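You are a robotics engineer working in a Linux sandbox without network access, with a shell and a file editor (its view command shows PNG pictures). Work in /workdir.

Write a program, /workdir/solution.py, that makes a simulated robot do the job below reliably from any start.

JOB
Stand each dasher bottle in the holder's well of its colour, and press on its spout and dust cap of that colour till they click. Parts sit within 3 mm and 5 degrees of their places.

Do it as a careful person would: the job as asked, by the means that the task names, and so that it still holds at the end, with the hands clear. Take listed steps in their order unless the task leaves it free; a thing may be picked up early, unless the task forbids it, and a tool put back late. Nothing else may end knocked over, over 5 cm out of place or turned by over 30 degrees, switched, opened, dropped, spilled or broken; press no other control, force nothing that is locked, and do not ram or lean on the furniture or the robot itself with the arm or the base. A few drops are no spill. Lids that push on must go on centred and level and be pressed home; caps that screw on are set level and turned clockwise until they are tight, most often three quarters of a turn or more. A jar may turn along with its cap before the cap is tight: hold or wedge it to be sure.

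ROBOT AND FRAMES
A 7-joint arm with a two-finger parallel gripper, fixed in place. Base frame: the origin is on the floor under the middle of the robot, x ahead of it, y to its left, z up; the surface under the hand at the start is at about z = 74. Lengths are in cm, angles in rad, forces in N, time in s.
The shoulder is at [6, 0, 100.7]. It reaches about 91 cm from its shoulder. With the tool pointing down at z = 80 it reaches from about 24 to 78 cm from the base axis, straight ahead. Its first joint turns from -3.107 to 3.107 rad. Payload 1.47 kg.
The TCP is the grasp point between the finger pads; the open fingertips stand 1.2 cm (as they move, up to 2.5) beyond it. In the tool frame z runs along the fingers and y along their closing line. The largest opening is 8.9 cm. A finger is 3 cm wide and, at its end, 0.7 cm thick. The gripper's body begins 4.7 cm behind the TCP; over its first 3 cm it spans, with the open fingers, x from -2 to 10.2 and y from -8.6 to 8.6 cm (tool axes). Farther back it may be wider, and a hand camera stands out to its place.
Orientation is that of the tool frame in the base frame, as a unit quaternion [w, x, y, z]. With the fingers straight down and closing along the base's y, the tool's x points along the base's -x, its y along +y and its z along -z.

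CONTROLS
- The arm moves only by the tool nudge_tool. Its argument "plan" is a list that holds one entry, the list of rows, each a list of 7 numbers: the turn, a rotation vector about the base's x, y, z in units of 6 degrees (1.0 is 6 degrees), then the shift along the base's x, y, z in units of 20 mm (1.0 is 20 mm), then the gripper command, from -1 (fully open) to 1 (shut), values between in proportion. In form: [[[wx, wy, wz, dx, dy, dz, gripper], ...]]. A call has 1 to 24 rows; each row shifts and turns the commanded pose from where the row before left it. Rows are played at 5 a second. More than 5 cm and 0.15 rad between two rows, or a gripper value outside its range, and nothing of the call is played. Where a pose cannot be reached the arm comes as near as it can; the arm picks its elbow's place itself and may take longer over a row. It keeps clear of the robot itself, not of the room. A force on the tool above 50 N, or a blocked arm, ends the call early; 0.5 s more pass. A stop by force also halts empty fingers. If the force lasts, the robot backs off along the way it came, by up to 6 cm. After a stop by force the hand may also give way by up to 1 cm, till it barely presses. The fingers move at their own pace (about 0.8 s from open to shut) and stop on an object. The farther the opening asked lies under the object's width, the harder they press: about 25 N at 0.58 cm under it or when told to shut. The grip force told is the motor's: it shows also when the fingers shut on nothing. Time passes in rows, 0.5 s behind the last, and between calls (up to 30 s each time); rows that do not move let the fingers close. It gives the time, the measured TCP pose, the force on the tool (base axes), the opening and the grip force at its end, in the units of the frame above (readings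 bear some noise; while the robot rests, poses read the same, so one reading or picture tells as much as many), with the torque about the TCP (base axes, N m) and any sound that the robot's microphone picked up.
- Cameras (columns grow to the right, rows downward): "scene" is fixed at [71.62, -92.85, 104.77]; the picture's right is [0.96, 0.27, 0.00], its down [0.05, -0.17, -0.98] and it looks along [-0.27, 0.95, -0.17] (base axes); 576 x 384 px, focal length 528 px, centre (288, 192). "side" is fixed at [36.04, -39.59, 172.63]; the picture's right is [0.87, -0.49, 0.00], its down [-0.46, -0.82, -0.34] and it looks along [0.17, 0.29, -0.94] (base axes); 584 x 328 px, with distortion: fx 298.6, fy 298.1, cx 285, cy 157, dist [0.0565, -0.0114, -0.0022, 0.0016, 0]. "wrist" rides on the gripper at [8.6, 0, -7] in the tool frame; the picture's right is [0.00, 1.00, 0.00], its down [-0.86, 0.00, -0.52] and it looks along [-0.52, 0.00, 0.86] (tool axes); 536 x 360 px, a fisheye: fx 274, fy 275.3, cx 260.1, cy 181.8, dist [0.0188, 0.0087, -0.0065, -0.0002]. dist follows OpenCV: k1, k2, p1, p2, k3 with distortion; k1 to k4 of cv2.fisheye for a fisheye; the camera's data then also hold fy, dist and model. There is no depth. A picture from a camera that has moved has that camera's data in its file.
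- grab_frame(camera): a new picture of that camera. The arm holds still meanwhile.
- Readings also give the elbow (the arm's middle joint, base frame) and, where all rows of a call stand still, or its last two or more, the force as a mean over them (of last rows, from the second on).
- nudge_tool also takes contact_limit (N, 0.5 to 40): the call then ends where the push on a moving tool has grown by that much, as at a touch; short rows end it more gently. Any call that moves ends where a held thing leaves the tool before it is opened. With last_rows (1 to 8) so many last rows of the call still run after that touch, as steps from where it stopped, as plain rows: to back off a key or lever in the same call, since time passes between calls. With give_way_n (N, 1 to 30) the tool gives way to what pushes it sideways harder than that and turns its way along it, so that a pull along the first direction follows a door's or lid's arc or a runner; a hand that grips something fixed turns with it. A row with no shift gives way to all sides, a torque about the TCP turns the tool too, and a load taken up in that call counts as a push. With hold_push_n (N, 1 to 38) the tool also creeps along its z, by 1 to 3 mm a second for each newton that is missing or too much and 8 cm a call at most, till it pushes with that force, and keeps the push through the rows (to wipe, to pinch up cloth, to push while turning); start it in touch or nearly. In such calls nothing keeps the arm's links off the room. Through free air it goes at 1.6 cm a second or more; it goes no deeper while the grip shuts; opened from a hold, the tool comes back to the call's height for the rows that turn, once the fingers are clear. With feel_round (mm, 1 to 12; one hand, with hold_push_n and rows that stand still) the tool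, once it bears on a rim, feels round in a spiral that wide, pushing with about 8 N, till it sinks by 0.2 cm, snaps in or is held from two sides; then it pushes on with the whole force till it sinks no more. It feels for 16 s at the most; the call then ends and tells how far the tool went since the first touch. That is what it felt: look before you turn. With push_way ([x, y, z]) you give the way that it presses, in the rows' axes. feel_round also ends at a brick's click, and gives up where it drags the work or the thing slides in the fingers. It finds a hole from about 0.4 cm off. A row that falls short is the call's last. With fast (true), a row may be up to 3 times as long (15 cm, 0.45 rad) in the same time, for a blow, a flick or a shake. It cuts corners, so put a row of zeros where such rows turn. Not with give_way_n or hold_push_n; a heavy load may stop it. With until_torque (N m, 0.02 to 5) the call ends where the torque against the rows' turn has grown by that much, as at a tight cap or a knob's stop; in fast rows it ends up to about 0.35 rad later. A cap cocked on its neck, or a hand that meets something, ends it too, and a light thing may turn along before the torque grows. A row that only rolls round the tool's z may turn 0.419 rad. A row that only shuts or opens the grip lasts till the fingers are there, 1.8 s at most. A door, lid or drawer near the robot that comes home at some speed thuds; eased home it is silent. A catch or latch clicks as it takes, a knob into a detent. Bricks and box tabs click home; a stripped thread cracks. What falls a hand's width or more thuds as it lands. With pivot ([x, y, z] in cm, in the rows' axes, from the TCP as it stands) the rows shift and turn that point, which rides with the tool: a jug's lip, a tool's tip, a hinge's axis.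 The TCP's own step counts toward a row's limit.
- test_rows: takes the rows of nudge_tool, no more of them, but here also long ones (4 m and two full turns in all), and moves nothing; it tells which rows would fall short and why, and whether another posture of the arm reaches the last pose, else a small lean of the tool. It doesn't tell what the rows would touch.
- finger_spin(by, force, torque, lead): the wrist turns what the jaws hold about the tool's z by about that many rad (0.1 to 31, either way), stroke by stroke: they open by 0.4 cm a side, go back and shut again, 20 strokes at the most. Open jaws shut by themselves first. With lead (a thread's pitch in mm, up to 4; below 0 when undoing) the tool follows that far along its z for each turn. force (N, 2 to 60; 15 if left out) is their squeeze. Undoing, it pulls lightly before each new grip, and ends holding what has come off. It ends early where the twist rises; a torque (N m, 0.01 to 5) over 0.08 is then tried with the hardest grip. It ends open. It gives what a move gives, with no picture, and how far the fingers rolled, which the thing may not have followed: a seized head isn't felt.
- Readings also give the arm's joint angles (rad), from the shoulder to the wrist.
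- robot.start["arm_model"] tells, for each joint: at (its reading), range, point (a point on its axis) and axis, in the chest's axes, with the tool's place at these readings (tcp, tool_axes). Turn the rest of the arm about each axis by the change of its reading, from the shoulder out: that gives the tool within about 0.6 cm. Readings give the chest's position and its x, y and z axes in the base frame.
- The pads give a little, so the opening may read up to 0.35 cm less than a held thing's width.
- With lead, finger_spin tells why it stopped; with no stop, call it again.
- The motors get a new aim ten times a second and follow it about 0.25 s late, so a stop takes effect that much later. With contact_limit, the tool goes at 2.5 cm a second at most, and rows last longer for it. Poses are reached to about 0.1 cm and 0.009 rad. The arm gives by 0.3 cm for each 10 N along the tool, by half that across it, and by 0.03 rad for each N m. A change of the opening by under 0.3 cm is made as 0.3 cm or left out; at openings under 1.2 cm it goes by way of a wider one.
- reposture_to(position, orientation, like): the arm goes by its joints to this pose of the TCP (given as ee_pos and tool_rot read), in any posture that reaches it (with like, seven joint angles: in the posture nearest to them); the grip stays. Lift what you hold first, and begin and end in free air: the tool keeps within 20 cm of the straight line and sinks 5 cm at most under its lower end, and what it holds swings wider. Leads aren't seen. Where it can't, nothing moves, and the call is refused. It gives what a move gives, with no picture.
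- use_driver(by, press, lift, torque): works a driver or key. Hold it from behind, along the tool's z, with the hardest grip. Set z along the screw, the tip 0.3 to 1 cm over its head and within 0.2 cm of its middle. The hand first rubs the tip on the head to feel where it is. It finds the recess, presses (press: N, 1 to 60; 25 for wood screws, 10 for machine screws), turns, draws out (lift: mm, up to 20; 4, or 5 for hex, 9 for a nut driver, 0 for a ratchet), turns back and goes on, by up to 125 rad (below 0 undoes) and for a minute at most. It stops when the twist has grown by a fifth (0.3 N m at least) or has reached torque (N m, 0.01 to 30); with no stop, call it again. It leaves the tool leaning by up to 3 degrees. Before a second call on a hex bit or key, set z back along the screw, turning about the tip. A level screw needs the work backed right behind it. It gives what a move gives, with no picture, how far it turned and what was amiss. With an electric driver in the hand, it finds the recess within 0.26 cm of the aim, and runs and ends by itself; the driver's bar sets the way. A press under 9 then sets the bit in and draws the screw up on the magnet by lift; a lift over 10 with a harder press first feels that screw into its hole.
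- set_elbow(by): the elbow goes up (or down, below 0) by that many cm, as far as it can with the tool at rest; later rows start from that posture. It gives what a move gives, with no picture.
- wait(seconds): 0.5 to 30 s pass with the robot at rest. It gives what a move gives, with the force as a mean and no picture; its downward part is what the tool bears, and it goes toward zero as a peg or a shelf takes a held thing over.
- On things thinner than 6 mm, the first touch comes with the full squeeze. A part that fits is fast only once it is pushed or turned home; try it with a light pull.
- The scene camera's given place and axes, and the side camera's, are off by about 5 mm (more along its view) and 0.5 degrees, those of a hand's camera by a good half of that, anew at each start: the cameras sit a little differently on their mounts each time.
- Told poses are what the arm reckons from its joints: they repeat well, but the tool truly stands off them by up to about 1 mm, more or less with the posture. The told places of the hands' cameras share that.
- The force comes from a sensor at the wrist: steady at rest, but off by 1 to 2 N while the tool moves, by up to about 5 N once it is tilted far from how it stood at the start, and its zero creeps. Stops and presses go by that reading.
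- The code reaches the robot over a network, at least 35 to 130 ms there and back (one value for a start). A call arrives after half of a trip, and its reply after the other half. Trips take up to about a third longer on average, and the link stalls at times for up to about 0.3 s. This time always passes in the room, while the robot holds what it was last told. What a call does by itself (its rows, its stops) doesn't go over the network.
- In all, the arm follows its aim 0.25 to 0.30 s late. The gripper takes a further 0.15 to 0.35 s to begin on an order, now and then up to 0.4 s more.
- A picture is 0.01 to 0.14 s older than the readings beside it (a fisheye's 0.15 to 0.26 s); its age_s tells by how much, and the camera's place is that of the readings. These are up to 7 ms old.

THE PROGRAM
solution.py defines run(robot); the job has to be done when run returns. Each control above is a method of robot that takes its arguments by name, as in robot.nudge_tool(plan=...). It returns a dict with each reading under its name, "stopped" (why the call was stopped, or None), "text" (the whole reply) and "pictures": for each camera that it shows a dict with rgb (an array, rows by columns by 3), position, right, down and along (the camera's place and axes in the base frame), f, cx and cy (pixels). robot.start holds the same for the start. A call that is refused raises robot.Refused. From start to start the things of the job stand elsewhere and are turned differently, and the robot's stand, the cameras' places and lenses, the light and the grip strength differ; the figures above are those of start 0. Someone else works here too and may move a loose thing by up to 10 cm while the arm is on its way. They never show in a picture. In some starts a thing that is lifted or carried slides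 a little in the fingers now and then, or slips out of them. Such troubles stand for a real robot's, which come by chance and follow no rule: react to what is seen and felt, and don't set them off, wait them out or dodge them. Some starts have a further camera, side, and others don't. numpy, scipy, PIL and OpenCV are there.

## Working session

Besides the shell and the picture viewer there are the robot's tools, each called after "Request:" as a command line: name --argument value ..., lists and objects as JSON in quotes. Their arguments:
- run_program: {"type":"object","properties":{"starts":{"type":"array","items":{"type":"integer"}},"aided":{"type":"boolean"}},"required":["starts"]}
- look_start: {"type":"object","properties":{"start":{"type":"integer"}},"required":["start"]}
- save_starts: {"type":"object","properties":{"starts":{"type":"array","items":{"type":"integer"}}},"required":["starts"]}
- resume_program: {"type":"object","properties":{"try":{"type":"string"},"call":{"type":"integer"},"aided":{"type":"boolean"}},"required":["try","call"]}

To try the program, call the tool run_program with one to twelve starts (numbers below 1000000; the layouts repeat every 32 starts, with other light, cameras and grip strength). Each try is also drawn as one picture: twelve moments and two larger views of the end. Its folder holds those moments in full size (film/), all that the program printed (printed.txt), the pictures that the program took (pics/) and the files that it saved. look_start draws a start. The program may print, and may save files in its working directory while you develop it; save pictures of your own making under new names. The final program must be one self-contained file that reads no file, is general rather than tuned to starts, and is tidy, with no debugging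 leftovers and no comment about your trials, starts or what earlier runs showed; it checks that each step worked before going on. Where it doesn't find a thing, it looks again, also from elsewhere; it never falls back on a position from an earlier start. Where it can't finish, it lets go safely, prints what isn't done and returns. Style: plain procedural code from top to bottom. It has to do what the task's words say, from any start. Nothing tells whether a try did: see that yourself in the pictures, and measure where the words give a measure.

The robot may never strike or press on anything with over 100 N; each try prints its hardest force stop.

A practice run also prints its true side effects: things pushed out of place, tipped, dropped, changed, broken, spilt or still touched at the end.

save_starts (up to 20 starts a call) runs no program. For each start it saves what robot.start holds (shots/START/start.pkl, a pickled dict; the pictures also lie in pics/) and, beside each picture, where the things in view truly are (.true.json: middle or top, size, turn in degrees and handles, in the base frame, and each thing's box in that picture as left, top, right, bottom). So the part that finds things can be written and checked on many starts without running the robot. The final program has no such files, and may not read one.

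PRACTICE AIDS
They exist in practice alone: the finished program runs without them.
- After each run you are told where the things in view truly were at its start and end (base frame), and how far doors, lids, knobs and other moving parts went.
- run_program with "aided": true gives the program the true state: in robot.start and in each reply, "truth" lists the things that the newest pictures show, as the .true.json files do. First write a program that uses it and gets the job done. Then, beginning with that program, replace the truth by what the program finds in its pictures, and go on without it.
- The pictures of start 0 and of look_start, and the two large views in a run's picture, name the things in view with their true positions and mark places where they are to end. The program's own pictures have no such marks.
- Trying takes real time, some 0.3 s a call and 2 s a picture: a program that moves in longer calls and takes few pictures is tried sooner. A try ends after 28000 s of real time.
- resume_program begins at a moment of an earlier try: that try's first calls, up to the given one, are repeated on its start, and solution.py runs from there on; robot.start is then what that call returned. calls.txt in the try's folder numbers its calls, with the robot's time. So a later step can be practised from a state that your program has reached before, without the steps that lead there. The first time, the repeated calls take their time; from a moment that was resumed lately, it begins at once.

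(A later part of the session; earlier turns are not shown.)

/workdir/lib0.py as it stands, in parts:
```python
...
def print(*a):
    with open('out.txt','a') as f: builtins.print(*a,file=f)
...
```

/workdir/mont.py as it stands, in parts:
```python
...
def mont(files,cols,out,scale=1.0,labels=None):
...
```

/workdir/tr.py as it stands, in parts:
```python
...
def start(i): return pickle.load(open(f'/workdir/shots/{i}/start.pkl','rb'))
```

View /workdir/runs/033_start230/film.png

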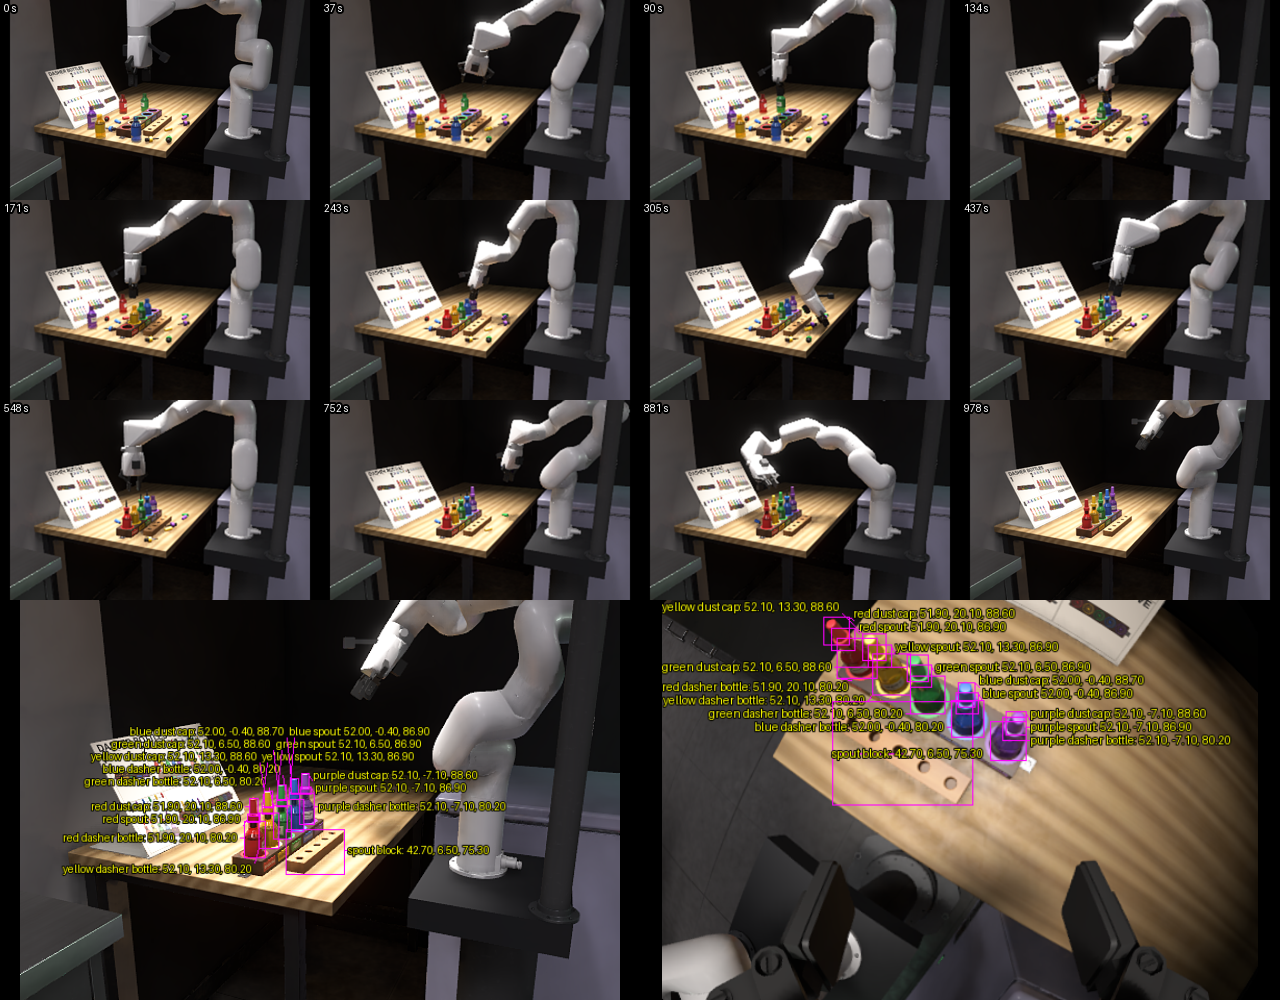

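```bash
cd /workdir && sed -n 1,400p solution.py
```

```text
"""Stands five dasher bottles in their wells and presses on their spouts and dust caps.

Lengths are in cm, in the base frame. A thing is a body of revolution, placed by the middle of its lower end
(base) and its axis. A pose is a pair of the TCP's position and the tool's rotation matrix.
"""
from functools import lru_cache
from itertools import product
from types import SimpleNamespace

import cv2
import numpy as np
from scipy.optimize import least_squares
from scipy.spatial.transform import Rotation

UP = np.array([0.0, 0.0, 1.0])
TABLE = 74.0
COLOURS = ["red", "yellow", "green", "blue", "purple"]
TINTS = np.float32([[1, -0.75, -0.25], [0.3, 0.7, -1], [-0.6, 1, -0.4], [-0.8, -0.2, 1], [0.2, -1, 0.8]])

# Sections of each kind of thing: lower and upper height, lower and upper radius, and what it is made of.
PLASTIC, GLASS, RUBBER, STEEL = range(4)
SECTIONS = {
    "bottle": [(0, 7.0, 2.2, 2.2, GLASS), (7.0, 8.6, 2.2, 1.17, GLASS), (8.6, 10.5, 1.17, 1.17, GLASS)],
    "spout": [(1.6, 3.0, 1.3, 1.3, PLASTIC), (0, 1.6, 0.78, 0.8, RUBBER), (3.0, 6.1, 0.36, 0.17, STEEL)],
    "dust cap": [(0, 3.6, 0.95, 0.68, PLASTIC)],
}
LENGTH = {"bottle": 10.5, "spout": 6.1, "dust cap": 3.6}
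MIDDLE = {"bottle": 3.5, "spout": 2.3, "dust cap": 1.8}
LYING_HEIGHT = {"bottle": 2.2, "spout": 1.3, "dust cap": 0.82}
LYING_DIP = {"bottle": 0.0, "spout": 0.0, "dust cap": 0.072}
TOP_HEIGHT = {"spout": 2.6, "dust cap": 3.0}
TOP_PLAY = {"spout": 1.0, "dust cap": 1.7}
GOES_ON = {"spout": "bottle", "dust cap": "spout"}
SEAT_HEIGHT = {"spout": 8.9, "dust cap": 3.0}
RIM_HEIGHT = {"bottle": 2.6, "spout": 1.6, "dust cap": 2.9}
ENTERED_HEIGHT = {"bottle": 1.3, "spout": 1.05, "dust cap": 1.7}
LEAST_MATCH = {"bottle": 0.3, "spout": 0.36, "dust cap": 0.42}

# Grips across a thing: the angle of the fingers from its axis, the height of the fingertips on it and its width there.
GRIPS = {
    "bottle": [(0, 8.65, 2.3), (15, 8.75, 2.3), (30, 8.9, 2.3), (60, 4.7, 4.4)],
    "spout": [(0, 1.75, 2.6), (15, 2.1, 2.6), (30, 1.9, 2.6), (50, 2.3, 2.6), (60, 2.4, 2.6), (75, 2.5, 2.6),
              (90, 2.3, 2.6), (105, 2.3, 2.6), (120, 2.3, 2.6), (130, 2.3, 2.6),
              (0, 3.4, 0.65), (15, 3.6, 0.65), (30, 3.9, 0.65)],
    "dust cap": [(0, 0.7, 1.75), (15, 0.9, 1.75), (30, 1.1, 1.7), (50, 1.45, 1.6), (60, 1.55, 1.6), (75, 1.7, 1.7),
                 (90, 1.8, 1.8), (105, 1.9, 1.8), (120, 2.1, 1.8), (130, 2.2, 1.8)],
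}
# Pinches on a lying thing: the place along it, the width gripped, its angle to the pads, and a cost.
PINCHES = {
    "bottle": [(3.5, 4.4, 0, 0.8), (9.5, 2.3, 0, 0.8)],
    "spout": [(2.3, 2.6, 0, 0.8), (0.9, 1.6, 0, 0.8), (3.9, 0.6, 0, 1.3), (3.05, 6.1, 90, 1.3), (4.9, 0.55, 0, 1.8),
              (2.3, 1.4, 90, 2.0), (2.3, 2.6, 20, 2.2), (2.3, 2.6, -20, 2.2)],
    "dust cap": [(0.6, 1.8, 0, 0.8), (3.0, 1.55, 0, 0.8), (1.8, 3.6, 90, 0.8), (1.8, 3.6, 78, 1.2),
                 (1.8, 3.6, 102, 1.2), (1.6, 1.7, 20, 2.2), (1.6, 1.7, -20, 2.2)],
}
GRIP_DEPTH = {"bottle": 1.2, "spout": 1.1, "dust cap": 0.62}
DIRECT_COST = 4.5
STUCK_COST = 9.0
MOST_TRIES = 8
# Offsets from the aim at which to feel for a seat, along the pads and across them. Each is tried to both sides.
TAPS = [(0.38, 0), (0.19, 0.33), (0.19, -0.33), (0.19, 0.11), (0.19, -0.11), (0, 0.22),
        (0.76, 0), (0.57, 0.33), (0.57, -0.33), (0, 0.66), (1.14, 0)]

WELL_PITCH = 6.8
WELL_FLOOR = 1.0
WELL_RADIUS = 2.35
RING_RADII = (2.47, 3.11)
HOLDER_HALF = np.array([17.0, 3.75, 1.8])
BLOCK_HALF = np.array([12.0, 2.25, 1.3])
BOARD_LEAN = np.radians(27)
# Places to look from: along the row of wells, behind it and above the table, and the hand's turn there.
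LOOKOUTS = [(-13, -11, 40, 0.7), (-13, 8, 42, 0), (2, 0, 38, -1.2), (17, 8, 42, 0), (15, -11, 40, 0.8)]

SHOULDER = np.array([6.0, 0.0, 100.7])
UPPER_ARM = np.array([5.25, 0.0, 29.3])
FOREARM = np.array([-7.75, 0.0, 34.25])
HAND = np.array([-7.6, 0.0, 24.69])
FLANGE = np.diag([-1.0, -1.0, 1.0])
JOINT_RANGE = np.array([[-3.0, -2.0, -3.0, 0.5, -3.0, -1.6, -3.0], [3.0, 2.0, 3.0, 3.0, 3.0, 3.0, 3.0]])
EASY_RANGE = np.array([[-2.9, -1.2, -1.6, 0.55, -1.8, -1.4, -2.9], [2.9, 1.9, 1.6, 2.9, 1.8, 2.7, 2.9]])
CAMERA = np.array([8.6, 0.0, -7.0])
VIEW_TILT = np.radians(23)
FULL_OPENING = 8.88

# Boxes round the gripper's body, its side box, the wrist, the camera and its strut: ranges of the tool's x, y and z.
HAND_BOXES = [(-2.2, 2.2, -5, 5, -7.5, -4.6), (-3.6, 3.6, -5.2, 5.2, -17, -7.5), (-5.6, -3.3, -2.5, 2.5, -11.7, -8.1),
              (-3.8, 3.8, -3.8, 3.8, -24, -17), (7.6, 10.5, -1.4, 1.4, -9.7, -6.6), (3.5, 8, -1, 1, -12.5, -9)]


# ---------------------------------------------------------------- geometry

def norm(v):
    return np.linalg.norm(v, axis=-1)


def unit(v):
    return v / (norm(v)[..., None] + 1e-12)


def ramp(x, zero, one):
    return np.clip((x - zero) / (one - zero), 0, 1)


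def wrap(angle):
    return (angle + np.pi) % (2 * np.pi) - np.pi


def bearing(v):
    return np.arctan2(v[1], v[0])


def rot_z(angle):
    c, s, o = np.cos(angle), np.sin(angle), np.zeros_like(angle)
    return np.stack([c, -s, o, s, c, o, o, o, o + 1], -1).reshape(np.shape(angle) + (3, 3))


def rot_y(angle):
    c, s, o = np.cos(angle), np.sin(angle), np.zeros_like(angle)
    return np.stack([c, o, s, o, o + 1, o, -s, o, c], -1).reshape(np.shape(angle) + (3, 3))


def rot_about(vector):
    return Rotation.from_rotvec(vector).as_matrix()


def tool_frame(heading, tilt):
    """The tool with its camera on the side of `heading`, its fingers tilted from straight down to that side."""
    return rot_z(heading) @ rot_y(-tilt) @ np.diag([1.0, -1.0, -1.0])


def raised(pose, by):
    return pose[0] + by * UP, pose[1]


def name_of(thing):
    return f"{thing.colour} {thing.kind}"


def middle(thing):
    return thing.base + MIDDLE[thing.kind] * thing.axis


def forward(q):
    """TCP, tool rotation, elbow and wrist for joint angles."""
    rot = rot_z(q[..., 0]) @ rot_y(q[..., 1]) @ rot_z(q[..., 2])
    elbow = SHOULDER + rot @ UPPER_ARM
    rot = rot @ rot_y(q[..., 3])
    wrist = elbow + rot @ FOREARM
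    rot = rot @ rot_z(q[..., 4]) @ rot_y(q[..., 5])
    return wrist + rot @ HAND, rot @ rot_z(q[..., 6]) @ FLANGE, elbow, wrist


def strain(q):
    """How far postures are from an easy one: elbow up, wrist untwisted, arm neither folded nor stretched."""
    return (q[..., 2] ** 2 + 0.2 * q[..., 4] ** 2 + 0.02 * q[..., 6] ** 2 + 2 * ramp(q[..., 3], 2.55, 2.9)
            + ramp(q[..., 3], 0.9, 0.55) + ramp(q[..., 1], -0.6, -1.1) + ramp(q[..., 5], -0.9, -1.4)
            + 0.5 * ramp(abs(q[..., 6]), 2.5, 2.9))


def unlikeness(q, other):
    """How far postures are apart. The first and third joints stand nearly in line, so that mainly their sum counts."""
    d = q - other
    return np.hypot(d[..., 0] + d[..., 2], norm(d[..., 1:] * [1, 0.3, 1, 1, 1, 1]))


def posture(pose, near=None):
    """The easiest joint angles for a pose (or those nearest to `near`), or None if it is out of reach."""
    low, high = EASY_RANGE if near is None else JOINT_RANGE
    q7 = np.linspace(low[6], high[6], 500)
    rot6 = pose[1] @ FLANGE @ rot_z(-q7)
    span = pose[0] - rot6 @ HAND - SHOULDER
    bend = (norm(span) ** 2 - UPPER_ARM @ UPPER_ARM - FOREARM @ FOREARM) / (2 * norm(UPPER_ARM) * norm(FOREARM))
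    q4 = np.arctan2(*UPPER_ARM[::2]) - np.arctan2(*FOREARM[::2]) + np.arccos(np.clip(bend, -1, 1))
    in_forearm = rot_y(-q4) @ UPPER_ARM + FOREARM
    in_hand = np.einsum("nji,nj->ni", rot6, span)
    sine = -in_hand[:, 1] / in_forearm[:, 0]
    twist = np.arcsin(np.clip(sine, -1, 1))
    found = []
    for q5 in (twist, wrap(np.pi - twist)):
        q6 = wrap(np.arctan2(in_forearm[:, 0] * np.cos(q5), in_forearm[:, 2])
                  - np.arctan2(in_hand[:, 0], in_hand[:, 2]))
        m = rot6 @ rot_y(-q6) @ rot_z(-q5) @ rot_y(-q4)
        for s in (1, -1):
            q1, q3 = np.arctan2(s * m[:, 1, 2], s * m[:, 0, 2]), np.arctan2(s * m[:, 2, 1], -s * m[:, 2, 0])
            found.append(np.stack([q1, s * np.arccos(np.clip(m[:, 2, 2], -1, 1)), q3, q4, q5, q6, q7], 1))
    q = np.concatenate(found)[np.tile((abs(bend) < 1) & (abs(sine) < 1), 4)]
    q += np.outer(q[:, 2] * (abs(q[:, 1]) < 0.02), [1, 0, -1, 0, 0, 0, 0])
    q = q[((q >= low) & (q <= high)).all(1)]
    if len(q):
        return q[np.argmin(strain(q) if near is None else unlikeness(q, near) + 0.1 * strain(q))]
    return None


def fingertip(opening):
    """How far the fingertips stand beyond the TCP."""
    return np.sqrt(30.25 - (opening / 2 - 0.9) ** 2) - 3


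def box_surface(x0, x1, y0, y1, z0, z1):
    ticks = [np.linspace(a, b, int((b - a) / 2) + 2) for a, b in ((x0, x1), (y0, y1), (z0, z1))]
    grid = np.stack(np.meshgrid(*ticks), -1).reshape(-1, 3)
    return grid[((grid == (x0, y0, z0)) | (grid == (x1, y1, z1))).any(1)]


@lru_cache(maxsize=64)
def hand_points(opening):
    """Points on the hand in the tool frame, and the gap that each is to keep."""
    profile = [(0, 0), (0.7, 0), (0.7, 1.0), (1.3, 1.3), (1.35, 2.5), (1.4, 3.7),
               (2.6, 4.8), (3.8, 5.9), (4.8, 7), (4.6, 8.5)]
    fingers = np.array([(x, side * (opening / 2 + out), fingertip(opening) - back)
                        for out, back in profile for x in np.linspace(-1.5, 1.5, 5) for side in (1, -1)])
    points = np.concatenate([fingers] + [box_surface(*box) for box in HAND_BOXES])
    return points, 0.1 + 0.7 * ramp(fingertip(opening) - points[:, 2], 2, 8)


def thing_points(kind, base, axis):
    """Points on the surface of a thing."""
    across = unit(np.cross(axis, [0.3, 0.9, 0.1]))
    rim = np.array([rot_about(axis * a) @ across for a in np.arange(8) * np.pi / 4])
    return np.concatenate([base + (h0 + t * (h1 - h0)) * axis + (r0 + t * (r1 - r0)) * rim
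                           for h0, h1, r0, r1, _ in SECTIONS[kind] for t in (0, 0.5, 1)])


def box_distance(box, points):
    over = abs((points - box.centre) @ box.frame) - box.half
    return norm(np.maximum(over, 0)) + np.minimum(over.max(-1), 0)


def thing_distance(thing, points):
    height = (points - thing.base) @ thing.axis
    radius = norm(points - thing.base - height[..., None] * thing.axis)
    gaps = []
    for h0, h1, r0, r1, _ in SECTIONS[thing.kind]:
        out, over = radius - np.interp(height, (h0, h1), (r0, r1)), abs(height - (h0 + h1) / 2) - (h1 - h0) / 2
        gaps.append(np.hypot(np.maximum(out, 0), np.maximum(over, 0)) + np.minimum(np.maximum(out, over), 0))
    return np.min(gaps, 0)


def distance(job, points, things):
    """Distance of points from the robot's column, the fittings on the table and the given things."""
    gaps = np.hypot(norm(points[..., :2] - SHOULDER[:2]), np.maximum(points[..., 2] - 106, 0)) - 9
    for box in job.fittings.values():
        gaps = np.minimum(gaps, box_distance(box, points))
    for thing in things:
        close = norm(points - middle(thing)) < np.minimum(gaps, 9) + 0.7 * LENGTH[thing.kind]
        if close.any():
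            gaps[close] = np.minimum(gaps[close], thing_distance(thing, points[close]))
    return gaps


def located(job, but=None):
    return [t for t in job.things if t.base is not None and t is not but]


def by_holder(job, along, behind, height):
    """The point that far along the row of wells, behind it and above the table."""
    return np.array([*job.place[:2], TABLE + height]) + rot_z(job.place[3]) @ [along, behind, 0]


def well_floor(job, colour):
    return by_holder(job, (COLOURS.index(colour) - 2) * WELL_PITCH, 0, WELL_FLOOR)


def nearest_well(job, point):
    return min((well_floor(job, colour) for colour in COLOURS), key=lambda floor: norm(floor - point))


def ground_under(job, point):
    """The height of the table, or of the top of the holder or the block if the point is over one of them."""
    for name, box in job.fittings.items():
        if name != "board" and box_distance(box, np.append(point[:2], box.centre[2])) < -0.5:
            return box.centre[2] + box.half[2]
    return TABLE


def arm_gap(job, q, things):
    """The least gap between the forearm or the wrist and the table, its fittings or the given things."""
    tcp, rot, elbow, wrist = forward(q)
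    forearm, housing = np.linspace(elbow, wrist, 7), 5 * unit(np.cross(rot[..., 2], wrist - tcp))
    spots = np.concatenate([forearm, forearm[-2:] + housing, forearm[-2:] - housing, [tcp - 25 * rot[..., 2]]])
    return min(spots[..., 2].min() - TABLE, distance(job, spots, things).min()) - 4.6


def edge_risk(job, points):
    """How much less than 20 cm of table there is round each point."""
    if job.table is None:
        return np.zeros(len(points))
    return np.array([max(0, 20 - cv2.pointPolygonTest(job.table, (float(x), float(y)), True)) for x, y, _ in points])


# ---------------------------------------------------------------- motion

def note(job, reply):
    """Keeps the readings of a reply."""
    job.reading = reply
    job.pose = np.array(reply["ee_pos"], float), Rotation.from_quat(np.roll(reply["tool_rot"], -1)).as_matrix()
    job.clicked |= any(word in str(reply.get("heard")) for word in ("snap", "click"))
    if job.held and reply["opening"] < 0.45 * job.hold.width:
        print(f"The {name_of(job.held)} slipped out of the fingers.")
        job.held = None
    return reply


def move(job, *poses, step=3.0, **guard):
    """Moves the tool straight from pose to pose, `step` cm a row at most. Tells whether it went all the way."""
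    rows = []
    for last, pose in zip((job.aim, *poses), poses):
        shift, turn = pose[0] - last[0], Rotation.from_matrix(pose[1] @ last[1].T).as_rotvec()
        count = int(max(1, np.ceil(norm(shift) / step), np.ceil(norm(turn) / 0.14)))
        rows += [[*(turn / count / np.radians(6)).tolist(), *(shift / count / 2).tolist(), job.grip]] * count
    for done in range(0, len(rows), 24):
        reply = note(job, job.robot.nudge_tool(plan=[rows[done:done + 24]], **guard))
        if reply["stopped"] or any(key.startswith("out of reach") for key in reply):
            job.aim = job.pose
            return False
    job.aim = poses[-1]
    return True


def set_opening(job, opening):
    job.grip = float(np.clip(1 - 2 * opening / FULL_OPENING, -1, 1))
    note(job, job.robot.nudge_tool(plan=[[[0.0] * 6 + [job.grip]]]))


def swing_is_free(job, q0, q1):
    """Whether the empty hand and the arm stay clear as the joints turn from q0 to q1."""
    q = np.linspace(q0, q1, 40)
    tcp, rot, _, _ = forward(q)
    points = tcp[:, None] + hand_points(round(job.reading["opening"], 1))[0][::3] @ rot.transpose(0, 2, 1)
    return (points[..., 2].min() > job.floor and arm_gap(job, q, located(job)) > 3
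            and distance(job, points, located(job)).min() > 3)


def swing(job, pose):
    """Takes the empty hand to a pose in the easiest posture: up as far as needed, across by the joints, and down."""
    start, joints = job.aim, np.array(job.reading["joint angles"])
    for rise, drop in sorted(product((0, 3, 6, 9, 12, 16, 21, 27), repeat=2), key=lambda pair: sum(pair) + max(pair)):
        q0, q1 = posture(raised(start, rise), joints) if rise else joints, posture(raised(pose, drop))
        if q0 is None or q1 is None or unlikeness(q0, joints) > 0.6 + rise / 20 or not swing_is_free(job, q0, q1):
            continue
        if rise and not move(job, raised(start, rise)):
            return False
        try:
            note(job, job.robot.reposture_to(position=raised(pose, drop)[0].tolist(), like=q1.tolist(),
                                             orientation=np.roll(Rotation.from_matrix(pose[1]).as_quat(), 1).tolist()))
        except job.robot.Refused:
            return False
        job.aim = job.pose if job.reading["stopped"] else raised(pose, drop)
        return not job.reading["stopped"] and (not drop or move(job, pose, step=2))
    return False


def clear_heights(job, cloud, floor):
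    """By how much each set of points has to be raised to pass over the floor and everything on the table."""
    lifts = np.maximum(0, floor - cloud[..., 2].min(1))
    low = np.arange(len(cloud))
    while len(low) and lifts.max() < 35:
        low = low[distance(job, cloud[low] + lifts[low, None, None] * UP, located(job)).min(1) < 2.2]
        lifts[low] += 1
    return lifts


def arm_follows(job, joints, poses):
    for pose in poses[1::2]:
        before, joints = joints, posture(pose, joints)
        if joints is None or unlikeness(joints, before) > 1 or arm_gap(job, joints, located(job)) < 1.5:
            return False
    return True


def route(job, start, joints, pose):
    """Poses from `start` to `pose`, or above it, that take hand and load no higher than they must go; or None."""
    goal = posture(pose)
    if goal is None:
        return None
    count = int(max(norm(pose[0] - start[0]) / 1.5, abs(goal - joints).max() / 0.11)) + 3
    t = np.linspace(0, 1, count)
    arc, rots, _, _ = forward(np.linspace(joints, goal, count))
    points, floor = hand_points(round(job.reading["opening"], 1))[0][::3], job.floor
    if job.held:
        points = np.concatenate([points, thing_points(job.held.kind, job.hold.base, job.hold.axis)])
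        floor = TABLE + 4.5 if len(located(job)) == len(job.things) - 1 else floor
        axes = rots @ job.hold.axis
        if min(axes[0, 2], axes[-1, 2]) > 0.99:
            rots = rot_about(np.cross(axes, UP)) @ rots
    rots[0], rots[-1] = start[1], pose[1]
    bow = np.outer(np.sin(np.pi * t), unit(np.cross(UP, pose[0] - start[0])))
    routes = []
    for detour in (0 * bow, 5 * bow, -5 * bow, 10 * bow, -10 * bow, arc - np.linspace(arc[0], arc[-1], count)):
        line = np.linspace(start[0], pose[0], count) + detour
        line[1:-1, 2] = min(start[0][2], pose[0][2])
        heights = line[:, 2] + clear_heights(job, line[:, None] + points @ rots.transpose(0, 2, 1), floor)
        heights = (heights - 1.5 * np.maximum(abs(t - t[:, None]) * (count - 1) - 1, 0)).max(1)
        line[:, 2] = np.minimum(np.maximum.accumulate(heights), np.maximum.accumulate(heights[::-1])[::-1])
        cost = line[:, 2].mean() + 0.1 * norm(detour).max() + 0.4 * edge_risk(job, line).mean()
        routes.append((cost, list(zip(line, rots))))
    return next((poses for _, poses in sorted(routes, key=lambda r: r[0]) if arm_follows(job, joints, poses)), None)


def travel(job, pose):
```

```bash
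cd /workdir && grep -n "was not picked up" -B45 -A12 solution.py | sed -n 1,140p
```

```text
1335-
1336-
1337-def next_thing(job):
1338-    """The thing to handle next, or None.
1339-
1340-    First come those that fill a well, have toppled, would be shut in or have to stand aside; then kind by kind, the
1341-    easiest first.
1342-    """
1343-    loose = [t for t in located(job) if not t.home and t.tries < MOST_TRIES]
1344-    blocked = ((t, bottle_in_way(job, t)) for t in loose if t.kind != "bottle" or toppled(t))
1345-    job.stuck, job.aside = next((pair for pair in blocked if pair[1]), (None, None))
1346-    first = [t for t in loose
1347-             if any(fills_well(job, t, c) for c in COLOURS) and not (t.kind == "bottle" and is_due(job, t))]
1348-    first += [t for t in loose if toppled(t) or (t.kind != "bottle" and gets_shut_in(job, t))]
1349-    for thing in first + [job.aside]:
1350-        if thing and plan(job, thing):
1351-            return thing
1352-    for kind in SECTIONS:
1353-        due = [t for t in loose if t.kind == kind and is_due(job, t)]
1354-        ways = [plan_fitting(job, t) for t in due]
1355-        direct = [(way.cost, i) for i, way in enumerate(ways) if way and way.cost < DIRECT_COST]
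1356-        if direct:
1357-            return due[min(direct)[1]]
1358-        crowding = [t for t in loose if t.kind != kind and any(norm(middle(t) - middle(d)) < 7 for d in due)]
1359-        for thing in due + crowding:
1360-            if plan(job, thing):
1361-                return thing
1362-    return None
1363-
1364-
1365-def handle(job, thing):
1366-    """One attempt at a thing. Tells whether it went as planned, so that all things are where they are thought to be."""
1367-    thing.tries += 1
1368-    trusted, job.just_surveyed = job.just_surveyed, False
1369-    if not (thing.home or inspect(job, thing) or trusted):
1370-        print(f"The {name_of(thing)} or a thing next to it is not where it was.")
1371-        return False
1372-    for _ in range(2):
1373-        way = plan(job, thing)
1374-        if way is None:
1375-            return True
1376-        origin = SimpleNamespace(base=thing.base, axis=thing.axis, side=way.side)
1377-        if take(job, thing, way) or thing.axis @ origin.axis > 0:
1378-            break
1379-    if not job.held:
1380:        print(f"The {name_of(thing)} was not picked up.")
1381-        thing.failed.append((way.hold, way.side))
1382-        return False
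1383-    fitting = way.spot is None
1384-    if fitting:
1385-        bring_home(job)
1386-    if fitting and job.held:
1387-        print(f"The {name_of(thing)} did not go into its place.")
1388-        thing.failed.append((way.hold, way.side))
1389-        if thing.kind == "spout":
1390-            under(job, thing).home = False
1391-        way.spot = plan_spot(job, thing, job.hold, origin.base, upright=origin.axis[2] > 0.8 or thing.kind == "bottle")
1392-    if job.held and way.spot:
```

```bash
cd /workdir && head -c 2500 runs/033_start224/calls.txt; echo; wc -l runs/033_start224/calls.txt; ls runs/033_start224/pics | head -20; ls runs/033_start224/pics | wc -l; ls
```

```text
1 1.4 s nudge_tool
2 5.1 s reposture_to
3 6.3 s wait
4 6.5 s grab_frame
5 9.2 s reposture_to
6 10.5 s wait
7 10.6 s grab_frame
8 13.4 s reposture_to
9 14.7 s wait
10 14.8 s grab_frame
11 16.0 s reposture_to
12 17.3 s wait
13 17.4 s grab_frame
14 20.1 s reposture_to
15 21.3 s wait
16 21.5 s grab_frame
17 24.2 s reposture_to
18 25.5 s wait
19 25.7 s grab_frame
20 27.9 s reposture_to
21 29.1 s wait
22 29.3 s grab_frame
23 31.2 s reposture_to
24 32.5 s wait
25 32.7 s grab_frame
26 37.7 s reposture_to
27 39.0 s wait
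28 39.1 s grab_frame
29 65.7 s reposture_to
30 66.9 s wait
31 67.0 s grab_frame
32 69.5 s nudge_tool
33 71.9 s reposture_to
34 74.1 s nudge_tool
35 75.4 s wait
36 75.6 s grab_frame
37 79.1 s nudge_tool
38 80.5 s nudge_tool
39 82.2 s nudge_tool
40 85.0 s nudge_tool
41 85.9 s nudge_tool
42 91.3 s nudge_tool
43 92.6 s nudge_tool
44 94.5 s nudge_tool
45 99.4 s reposture_to
46 101.1 s nudge_tool
47 102.3 s wait
48 102.5 s grab_frame
49 105.1 s nudge_tool
50 107.6 s reposture_to
51 109.8 s nudge_tool
52 111.1 s wait
53 111.3 s grab_frame
54 114.6 s nudge_tool
55 116.4 s nudge_tool
56 117.9 s nudge_tool
57 121.1 s nudge_tool
58 122.0 s nudge_tool
59 127.6 s nudge_tool
60 128.9 s nudge_tool
61 130.8 s nudge_tool
62 135.8 s reposture_to
63 137.2 s nudge_tool
64 138.5 s wait
65 138.6 s grab_frame
66 140.4 s nudge_tool
67 143.3 s reposture_to
68 145.6 s nudge_tool
69 146.9 s wait
70 147.0 s grab_frame
71 150.3 s nudge_tool
72 151.6 s nudge_tool
73 153.1 s nudge_tool
74 157.3 s nudge_tool
75 158.2 s nudge_tool
76 163.9 s nudge_tool
77 165.2 s nudge_tool
78 167.1 s nudge_tool
79 171.6 s reposture_to
80 173.2 s nudge_tool
81 174.5 s wait
82 174.6 s grab_frame
83 176.7 s nudge_tool
84 179.6 s reposture_to
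85 181.9 s nudge_tool
86 183.1 s wait
87 183.3 s grab_frame
88 186.6 s nudge_tool
89 188.1 s nudge_tool
90 189.7 s nudge_tool
91 195.1 s nudge_tool
92 195.9 s nudge_tool
93 201.6 s nudge_tool
94 202.9 s nudge_tool
95 204.9 s nudge_tool
96 208.3 s nudge_tool
97 209.7 s reposture_to
98 212.0 s nudge_tool
99 213.2 s wait
100 213.3 s grab_frame
101 216.6 s nudge_tool
102 218.1 s nudge_tool
103 219.6 s nudge_tool
104 222.7 s nudge_tool
105 223.5 s nudge_tool
106 229.1 s nudge_tool
107 230.4 s nudge_tool
108 232.5 s nudge_tool
109 235.6 s reposture_to
110 237.1 s nudge_tool
111 238.4 s wait
112 238.5 s grab_frame
113 240.3 s nudge_tool
114 242.4 s reposture_to
115 243.6 s nudge_tool
116 245.9 s nudge_tool
117 247.2 s wait
118 247.3 s grab_frame
119 250.7 s nudge_tool
1
458 runs/033_start224/calls.txt
000_scene.json
000_scene.png
000_side.json
000_side.png
000_wrist.json
000_wrist.png
005_wrist.json
005_wrist.png
009_wrist.json
009_wrist.png
012_wrist.json
012_wrist.png
016_wrist.json
016_wrist.png
020_wrist.json
020_wrist.png
023_wrist.json
023_wrist.png
027_wrist.json
027_wrist.png
122
a1.py
a10.py
a11.py
a2.py
a3.py
a4.py
a5.py
a6.py
a7.py
a8.py
a9.py
all2.sh
b1.py
b2.py
b3.py
b4.py
ba0.py
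bench.py
build.py
c1.py
c10.py
c11.py
c12.py
c13.py
c14.py
c2.py
c3.py
c4.py
c5.py
c6.py
c7.py
c8.py
c9.py
cam0.py
d.py
e1.py
e2.py
e3.py
e4.py
e5.py
e6.py
e7.py
e8.py
e9.py
ed.py
k0.py
lg.sh
lib0.py
mkbench.py
mkx2.py
mont.py
odd.sh
pics
press.py
pv.py
runs
seg.sh
shots
show.sh
sim.py
solution.py
solution_v5_final.py
solution_v6_final.py
solution_v7_final.py
src
src_v1
src_v2
src_v3
src_v4
src_v5
src_v6
src_v7
start0
syn.py
taps.py
tr.py
up.py
v
vis1.py
w1.py
w10.py
w11.py
w12.py
w13.py
w14.py
w15.py
w16.py
w17.py
w2.py
w3.py
w4.py
w5.py
w6.py
w7.py
w8.py
w8r.py
w9.py
wells.pkl
wl.py
```

```bash
cd /workdir && grep -n "^def take" -A60 solution.py; sed -n 1392,1440p solution.py; cat mont.py | head -40
```

```text
479:def take_picture(job):
480-    note(job, job.robot.wait(seconds=0.6))
481-    frame = job.robot.grab_frame(camera="wrist")["pictures"]["wrist"]
482-    return unpack(frame, job.pose, job.reading["opening"], job.correction)
483-
484-
485-def view_pose(eye, target, heading):
486-    """The pose that puts the camera at `eye`, with `target` in the part of the picture that the fingers leave free."""
487-    sight = unit(target - eye)
488-    turn = np.cross(-UP, sight)
489-    rot = rot_about(unit(turn) * np.arccos(-sight[2])) @ tool_frame(heading, VIEW_TILT)
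490-    return eye - rot @ CAMERA, rot
491-
492-
493-def look_from(job, eye, target, turn=0.0):
494-    """A picture of `target` from `eye`, or from as near to it as the arm gets; None if it gets to no such place."""
495-    inward = unit((SHOULDER - eye) * [1, 1, 0])
496-    for back, share in ((0, 1), (0, 0.5), (0, 0), (5, 0), (-5, 0), (10, 0), (-10, 0), (16, 0), (24, 0)):
497-        pose = view_pose(eye + back * inward, target, bearing(-inward) + share * turn)
498-        q = posture(pose)
499-        if q is None or strain(q) > 1.5:
500-            continue
501-        points = pose[0] + hand_points(FULL_OPENING)[0] @ pose[1].T
502-        if distance(job, points, located(job)).min() > 2.5 and travel(job, pose):
503-            if job.grip > -1:
504-                set_opening(job, FULL_OPENING)
505-            return take_picture(job)
506-    return None
507-
508-
509-def plan_grid(origin, frame, half, step):
510-    """Points of a level grid round `origin`, with columns along the frame's x and rows along its y."""
511-    x, y = np.meshgrid(*[np.arange(-h, h + step / 2, step) for h in half])
512-    return origin + np.stack([x, y, 0 * x], -1) @ frame.T
513-
514-
515-def plan_view(views, name, grid):
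516-    """The mean over the views (pictures with their masks) of one map, as it falls on a grid of points."""
517-    total, weight = 0, 0.3
518-    for pic, mask in views:
519-        pixels = project(pic, grid)
520-        seen = sample(mask, pixels)
521-        total, weight = total + seen * sample(pic.maps[name], pixels), weight + seen
522-    return total / weight
523-
524-
525-def edge_offsets(image, pixels, normals, reach):
526-    """How far along each normal the nearest strong fall of the image lies, and how large that fall is."""
527-    t = np.arange(-reach - 1.5, reach + 1.6, 0.5)
528-    values = sample(image, pixels[:, None] + normals[:, None] * t[:, None])
529-    falls, t = values[:, :-4] - values[:, 4:], t[2:-2]
530-    best = (falls * np.exp(-0.5 * (t / (reach + 0.5)) ** 2)).argmax(1)
531-    size = falls[np.arange(len(best)), best]
532-    weights = np.clip(falls - 0.5 * size[:, None], 0, None) * (abs(t - t[best, None]) <= 2)
533-    return weights @ t / (weights.sum(1) + 1e-9), size
534-
535-
536-# ---------------------------------------------------------------- finding the holder, block, board and table
537-
538-def spot_row(pics, names, grid, radius, pitch):
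539-    """How well five rings in a row show in the named maps, and the row's centre and heading."""
--
1197:def take(job, thing, way):
1198-    """Grips a thing and lifts it. Tells whether it is held."""
1199-    if come_down(job, thing, way):
1200-        set_opening(job, 0)
1201-        if -0.45 - way.hold.slack < job.reading["opening"] - way.hold.width < 0.45:
1202-            job.hold = SimpleNamespace(**vars(way.hold))
1203-            job.hold.base = np.where([True, False, True], (thing.base - job.pose[0]) @ job.pose[1], way.hold.base)
1204-            job.held, thing.home = thing, False
1205-            put(job, thing, None, thing.axis)
1206-        else:
1207-            set_opening(job, way.opening)
1208-    move(job, raised(job.pose, 4), step=1)
1209-    return job.held is thing
1210-
1211-
1212-def let_go(job):
1213-    """Opens the fingers and draws the hand up."""
1214-    job.held = None
1215-    set_opening(job, job.hold.width + 1.1)
1216-    move(job, raised(job.pose, 6), step=1)
1217-
1218-
1219-def set_down(job, spot):
1220-    """Lowers the held thing till the table bears it, and lets go. It stays held if it meets anything sooner."""
1221-    pose = pose_for(job.hold, spot.base, spot.axis, spot.side)
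1222-    if travel(job, raised(pose, 4)):
1223-        move(job, raised(pose, -0.8), step=0.25, contact_limit=3)
1224-        if job.held and job.pose[0][2] < pose[0][2] + 2:
1225-            put(job, job.held, spot.base, spot.axis)
1226-            let_go(job)
1227-
1228-
1229-def feel_for_seat(job, target, side):
1230-    """Lowers the held thing at `target` and then at places round it, till it goes in."""
1231-    kind, across = job.held.kind, np.cross(UP, side)
1232-    for offset in [0 * side] + [sign * (a * side + b * across) for a, b in TAPS for sign in (1, -1)]:
1233-        pose = pose_for(job.hold, target + offset, UP, side)
1234-        move(job, raised(pose, job.aim[0][2] - pose[0][2]), raised(pose, -1.2), step=0.25, contact_limit=4)
1235-        height = job.pose[0][2] - pose[0][2]
1236-        if not job.held or not job.reading["stopped"] or height > RIM_HEIGHT[kind] + 1.5:
1237-            return False
1238-        if height < ENTERED_HEIGHT[kind] or job.clicked:
1239-            return True
1240-        if not move(job, raised(job.pose, 0.9)):
1241-            return False
1242-    return False
1243-
1244-
1245-def grip_again(job, thing, side, deeper):
1246-    """Lets a part rest on its seat and grips it afresh, a little higher and by so much deeper."""
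1247-    job.held = None
1248-    set_opening(job, job.hold.width + 1.4)
1249-    base = np.append((job.pose[0] + job.pose[1] @ job.hold.base)[:2], seat(job, thing)[2] + 0.2)
1250-    job.hold.base = job.hold.base + deeper * (side - 0.3 * UP) @ job.pose[1]
1251-    move(job, pose_for(job.hold, base, UP, side), step=0.5, contact_limit=5)
1252-    set_opening(job, 0)
1253-    if -0.2 < job.reading["opening"] - job.hold.width < 0.45:
1254-        job.held = thing
1255-
1256-
1257-def press_home(job, thing, side):
    if job.held and way.spot:
        set_down(job, way.spot)
    if job.held:
        thing.failed.append((way.hold, way.side))
        set_down(job, origin)
    if job.held:
        move(job, raised(job.pose, TABLE - job.pose[0][2]), step=0.5, contact_limit=4)
    if job.grip == 1:
        let_go(job)
    return thing.home if fitting else thing.base is not None


def set_up(job):
    """Finds the holder, calibrates the camera on its rings and maps the work place. Tells whether that worked."""
    move(job, (np.append(job.pose[0][:2], TABLE + 40), job.pose[1]))
    if not find_holder(job):
        return False
    job.floor = TABLE + 12.5
    job.fittings["board"] = leaning_board(by_holder(job, 0, 23, 0), job.place[3])
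    pics = look_round(job)
    close = [look_from(job, by_holder(job, along, -6, 31), by_holder(job, along / 2, 0, 3), turn)
             for along, turn in ((-8, 1.2), (8, -1.2))]
    job.place, job.correction = fit_rings(pics + [pic for pic in close if pic], job.place, job.correction)
    job.fittings["holder"] = standing_box(job.place, HOLDER_HALF)
    find_board(job, pics)
    find_table(job, pics)
    survey(job, pics)
    return True


def run(robot):
    things = [SimpleNamespace(kind=kind, colour=colour, base=None, axis=None, home=False, tries=0, failed=[])
              for kind in SECTIONS for colour in COLOURS]
    job = SimpleNamespace(robot=robot, things=things, fittings={}, table=None, correction=np.zeros(6),
                          floor=TABLE + 30, grip=-1.0, held=None, clicked=False, stuck=None, aside=None, leaning=[],
                          just_surveyed=False)
    note(job, robot.start)
    job.aim = job.pose
    if set_up(job):
        for _ in range(4):
            while thing := next_thing(job):
                if not handle(job, thing):
                    survey(job)
            survey(job)
            if not job.leaning and not next_thing(job):
                break
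        move(job, raised(job.pose, 8))
    left = [name_of(t) for t in things if not t.home] + [f"{t.colour} bottle may lean" for t, _ in job.leaning]
    print("Not done: " + ", ".join(left) if left else "All bottles stand in their wells with spouts and dust caps on.")
import sys,cv2,numpy as np
def mont(files,cols,out,scale=1.0,labels=None):
    ims=[cv2.imread(f) if isinstance(f,str) else f for f in files]
    h=max(i.shape[0] for i in ims); w=max(i.shape[1] for i in ims)
    rows=(len(ims)+cols-1)//cols
    M=np.zeros((rows*h,cols*w,3),np.uint8)
    for k,i in enumerate(ims):
        i=i.copy()
        if labels: cv2.putText(i,str(labels[k]),(5,18),0,0.6,(0,255,255),2)
        M[k//cols*h:k//cols*h+i.shape[0],k%cols*w:k%cols*w+i.shape[1]]=i
    if scale!=1: M=cv2.resize(M,None,fx=scale,fy=scale,interpolation=cv2.INTER_CUBIC if scale>1 else cv2.INTER_AREA)
    cv2.imwrite(out,M)
if __name__=='__main__':
    mont(sys.argv[4:],int(sys.argv[2]),sys.argv[1],float(sys.argv[3]),[f.split('/')[-1][:-4] for f in sys.argv[4:]])
```

```bash
cd /workdir && for s in 224 225 228 229 230 231 238 249; do echo "== $s"; awk '{print $1,$2,$4}' runs/033_start$s/calls.txt | python3 -c "
import sys
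L=[l.split() for l in sys.stdin]
s=''.join({'nudge_tool':'n','reposture_to':'r','wait':'w','grab_frame':'G'}.get(l[2],'?') for l in L)
import re
for m in re.finditer(r'(n*r?n*wG){5,}',s):
    seg=s[m.start():m.end()]
    for k in re.finditer(r'(n{0,2}rn?wG){4,}',seg):
        print('survey at call',m.start()+k.start()+1,'t',L[m.start()+k.start()][1],s[max(0,m.start()+k.start()-22):m.start()+k.start()],'|',k.group(0))
"; done
```

```text
== 224
survey at call 1 t 1.4  | nrwGrwGrwGrwGrwGrwGrwGrwGrwGrwGnrnwG
survey at call 247 t 515.6 GnnnnnnnnnnnrnwGnrnnwG | nnrnwGrwGrwGrwGrwGrwG
survey at call 440 t 894.3 rnwGnrnnwGnnnnnnnnnnnn | nnrnwGrwGrwGrwGrwG
== 225
survey at call 1 t 0.9  | nrwGrwGrwGrwGrwGrwGrwGrwGrwGrnwGnnrnwG
survey at call 223 t 429.6 nnnnnnnnrnnwGnrnnwGnnn | nnrnwGrwGrwGrwGrwGrwG
survey at call 521 t 968.5 nnrnwGnrnnwGnnnnnnnnnn | nnrnwGrwGrwGrwGrwG
== 228
survey at call 1 t 1.2  | nrwGrwGrwGrwGrwGrwGrwGrwGrwGrwGnrnwG
survey at call 310 t 638.9 nnnnnnnnnrnwGnrnnwGnnn | nnrnwGrwGrwGrwGrwGrwG
survey at call 397 t 805.4 nwGnrnnwGnnnnnnnnnnnnn | nnrnwGrwGrwGrwGrwG
== 229
survey at call 1 t 1.2  | nrwGrwGrwGrwGrwGrwGrwGrwGrwGrwG
survey at call 337 t 681.2 nnnnnnnnnrnwGnrnnwGnnn | nnrnwGrwGrwGrwGrwGrwG
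survey at call 483 t 945.5 nwGnrnnwGnnnnnnnnnnnnn | nnrnwGrwGrwGrwGrwG
== 230
survey at call 1 t 1.4  | nrwGrwGrwGrwGrwGrwGrwGrwGrwGrwGnrnwG
survey at call 148 t 309.9 nnnnnnnnnrnwGnrnnwGnnn | nnrnwGrwGrwGrwGrwGrwG
survey at call 229 t 481.4 nrnnwGnrnnwGnnnnnnnnnn | nnrnwGrwGrwGrwGrwGrwGnrnwG
survey at call 477 t 955.2 nnrnwGnrnnwGnnnnnnnnnn | nnrnwGrwGrwGrwGrwG
== 231
survey at call 1 t 1.2  | nrwGrwGrwGrwGrwGrwGrwGrwGrwGrwG
survey at call 228 t 469.4 nnnnnnnnnrnwGnrnnwGnnn | nnrnwGrwGrwGrwGrwGrwG
survey at call 431 t 856.3 nrnwGnrnnwGnnnnnnnnnnn | nnrnwGrwGrwGrwGrwG
== 238
survey at call 12 t 20.8 nrwGrwGnnwG | rwGrwGrwGrwGrwGrwGrwG
survey at call 374 t 730.4 wGnrnnwGnnnrnnwGnnnnwG | rwGrwGrwGrwGrwG
survey at call 458 t 884.5 nwGnnnnnnnnnnnnnnnnnwG | rwGrwGrwGrwG
== 249
survey at call 1 t 1.0  | nrwGrwGrwGrwGrwGrwGrwGrwGrwGrwGnrnwG
survey at call 56 t 134.4 nwGnnnnnnnnnrnwGnrnnwG | nnrnwGrwGrwGrwGrwGrwGnrnwG
survey at call 425 t 896.8 wGnrnnwGnnnnnnnnnnnnnn | nnrnwGrwGrwGrwGrwG
```

```bash
cd /workdir && cat runs/033_start225/pics/005_wrist.json | head -c 600; echo; grep -n "^def come_down" -A45 solution.py; python3 - <<'E'
import glob,os
from mont import mont
ev={224:247,225:223,228:310,229:337,230:148,231:228,238:374,249:56}
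F=[];Lb=[]
for s,c in ev.items():
    L=[l.split() for l in open(f'runs/033_start{s}/calls.txt')]
    g=[int(l[0]) for l in L if l[3]=='grab_frame']
    pics=sorted(p for p in glob.glob(f'runs/033_start{s}/pics/*_wrist.png') if not p.endswith('000_wrist.png'))
    print(s,len(g),len(pics))
    i=max(k for k,x in enumerate(g) if x<c)
    for k in (i-1,i,i+1):
        F.append(pics[k]);Lb.append(f'{s} call {g[k]}')
mont(F[:12],3,'v/np_a.png',0.95,Lb[:12]); mont(F[12:],3,'v/np_b.png',0.95,Lb[12:])
E
```

```text
{"position": [48.09, 0.01, 125.97], "right": [-0.0006, -1.0, -0.0013], "down": [-0.9901, 0.0004, 0.1408], "along": [-0.1408, 0.0014, -0.9901], "f": 274.0, "cx": 260.1, "cy": 181.8, "fy": 275.3, "dist": [0.0188, 0.0087, -0.0065, -0.0002], "model": "fisheye", "age_s": 0.189}
1169:def come_down(job, thing, way):
1170-    """Brings the open fingers round a thing. Tells whether they got there."""
1171-    set_opening(job, way.opening)
1172-    pose = pose_for(way.hold, thing.base, thing.axis, way.side)
1173-    hovers = travel(job, raised(pose, 10)) and move(job, raised(pose, 6), step=0.5, contact_limit=5)
1174-    if hovers and (thing.home or last_look(job, thing)):
1175-        pose = pose_for(way.hold, thing.base, thing.axis, way.side)
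1176-        move(job, raised(pose, 6), pose, step=0.5, contact_limit=5)
1177-    return norm(job.pose[0] - pose[0]) < 0.45
1178-
1179-
1180-def straighten(job, top, spot):
1181-    """Grips a bottle whose top leans over to `spot` and sets it upright in its well."""
1182-    upright, pivot = top.base, well_floor(job, top.colour) + 1.5 * UP
1183-    top.axis = unit(spot - pivot)
1184-    top.base = pivot + (upright[2] - pivot[2] + 0.3) * top.axis
1185-    for way in ways_to_take(job, top, neighbours(job, top), fitting=True):
1186-        pose = pose_for(way.hold, upright, UP, way.side)
1187-        if effort(job, pose, way.opening, neighbours(job, top)) < np.inf:
1188-            if come_down(job, top, way):
1189-                set_opening(job, 0)
1190-                move(job, pose, step=0.3, contact_limit=12)
1191-                set_opening(job, way.opening)
1192-            move(job, raised(job.pose, 6), step=1)
1193-            break
1194-    top.base, top.axis = upright, UP
1195-
1196-
1197-def take(job, thing, way):
1198-    """Grips a thing and lifts it. Tells whether it is held."""
1199-    if come_down(job, thing, way):
1200-        set_opening(job, 0)
1201-        if -0.45 - way.hold.slack < job.reading["opening"] - way.hold.width < 0.45:
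1202-            job.hold = SimpleNamespace(**vars(way.hold))
1203-            job.hold.base = np.where([True, False, True], (thing.base - job.pose[0]) @ job.pose[1], way.hold.base)
1204-            job.held, thing.home = thing, False
1205-            put(job, thing, None, thing.axis)
1206-        else:
1207-            set_opening(job, way.opening)
1208-    move(job, raised(job.pose, 4), step=1)
1209-    return job.held is thing
1210-
1211-
1212-def let_go(job):
1213-    """Opens the fingers and draws the hand up."""
1214-    job.held = None
224 58 58
225 64 64
228 54 54
229 63 63
230 66 66
231 57 57
238 59 59
249 57 57
```

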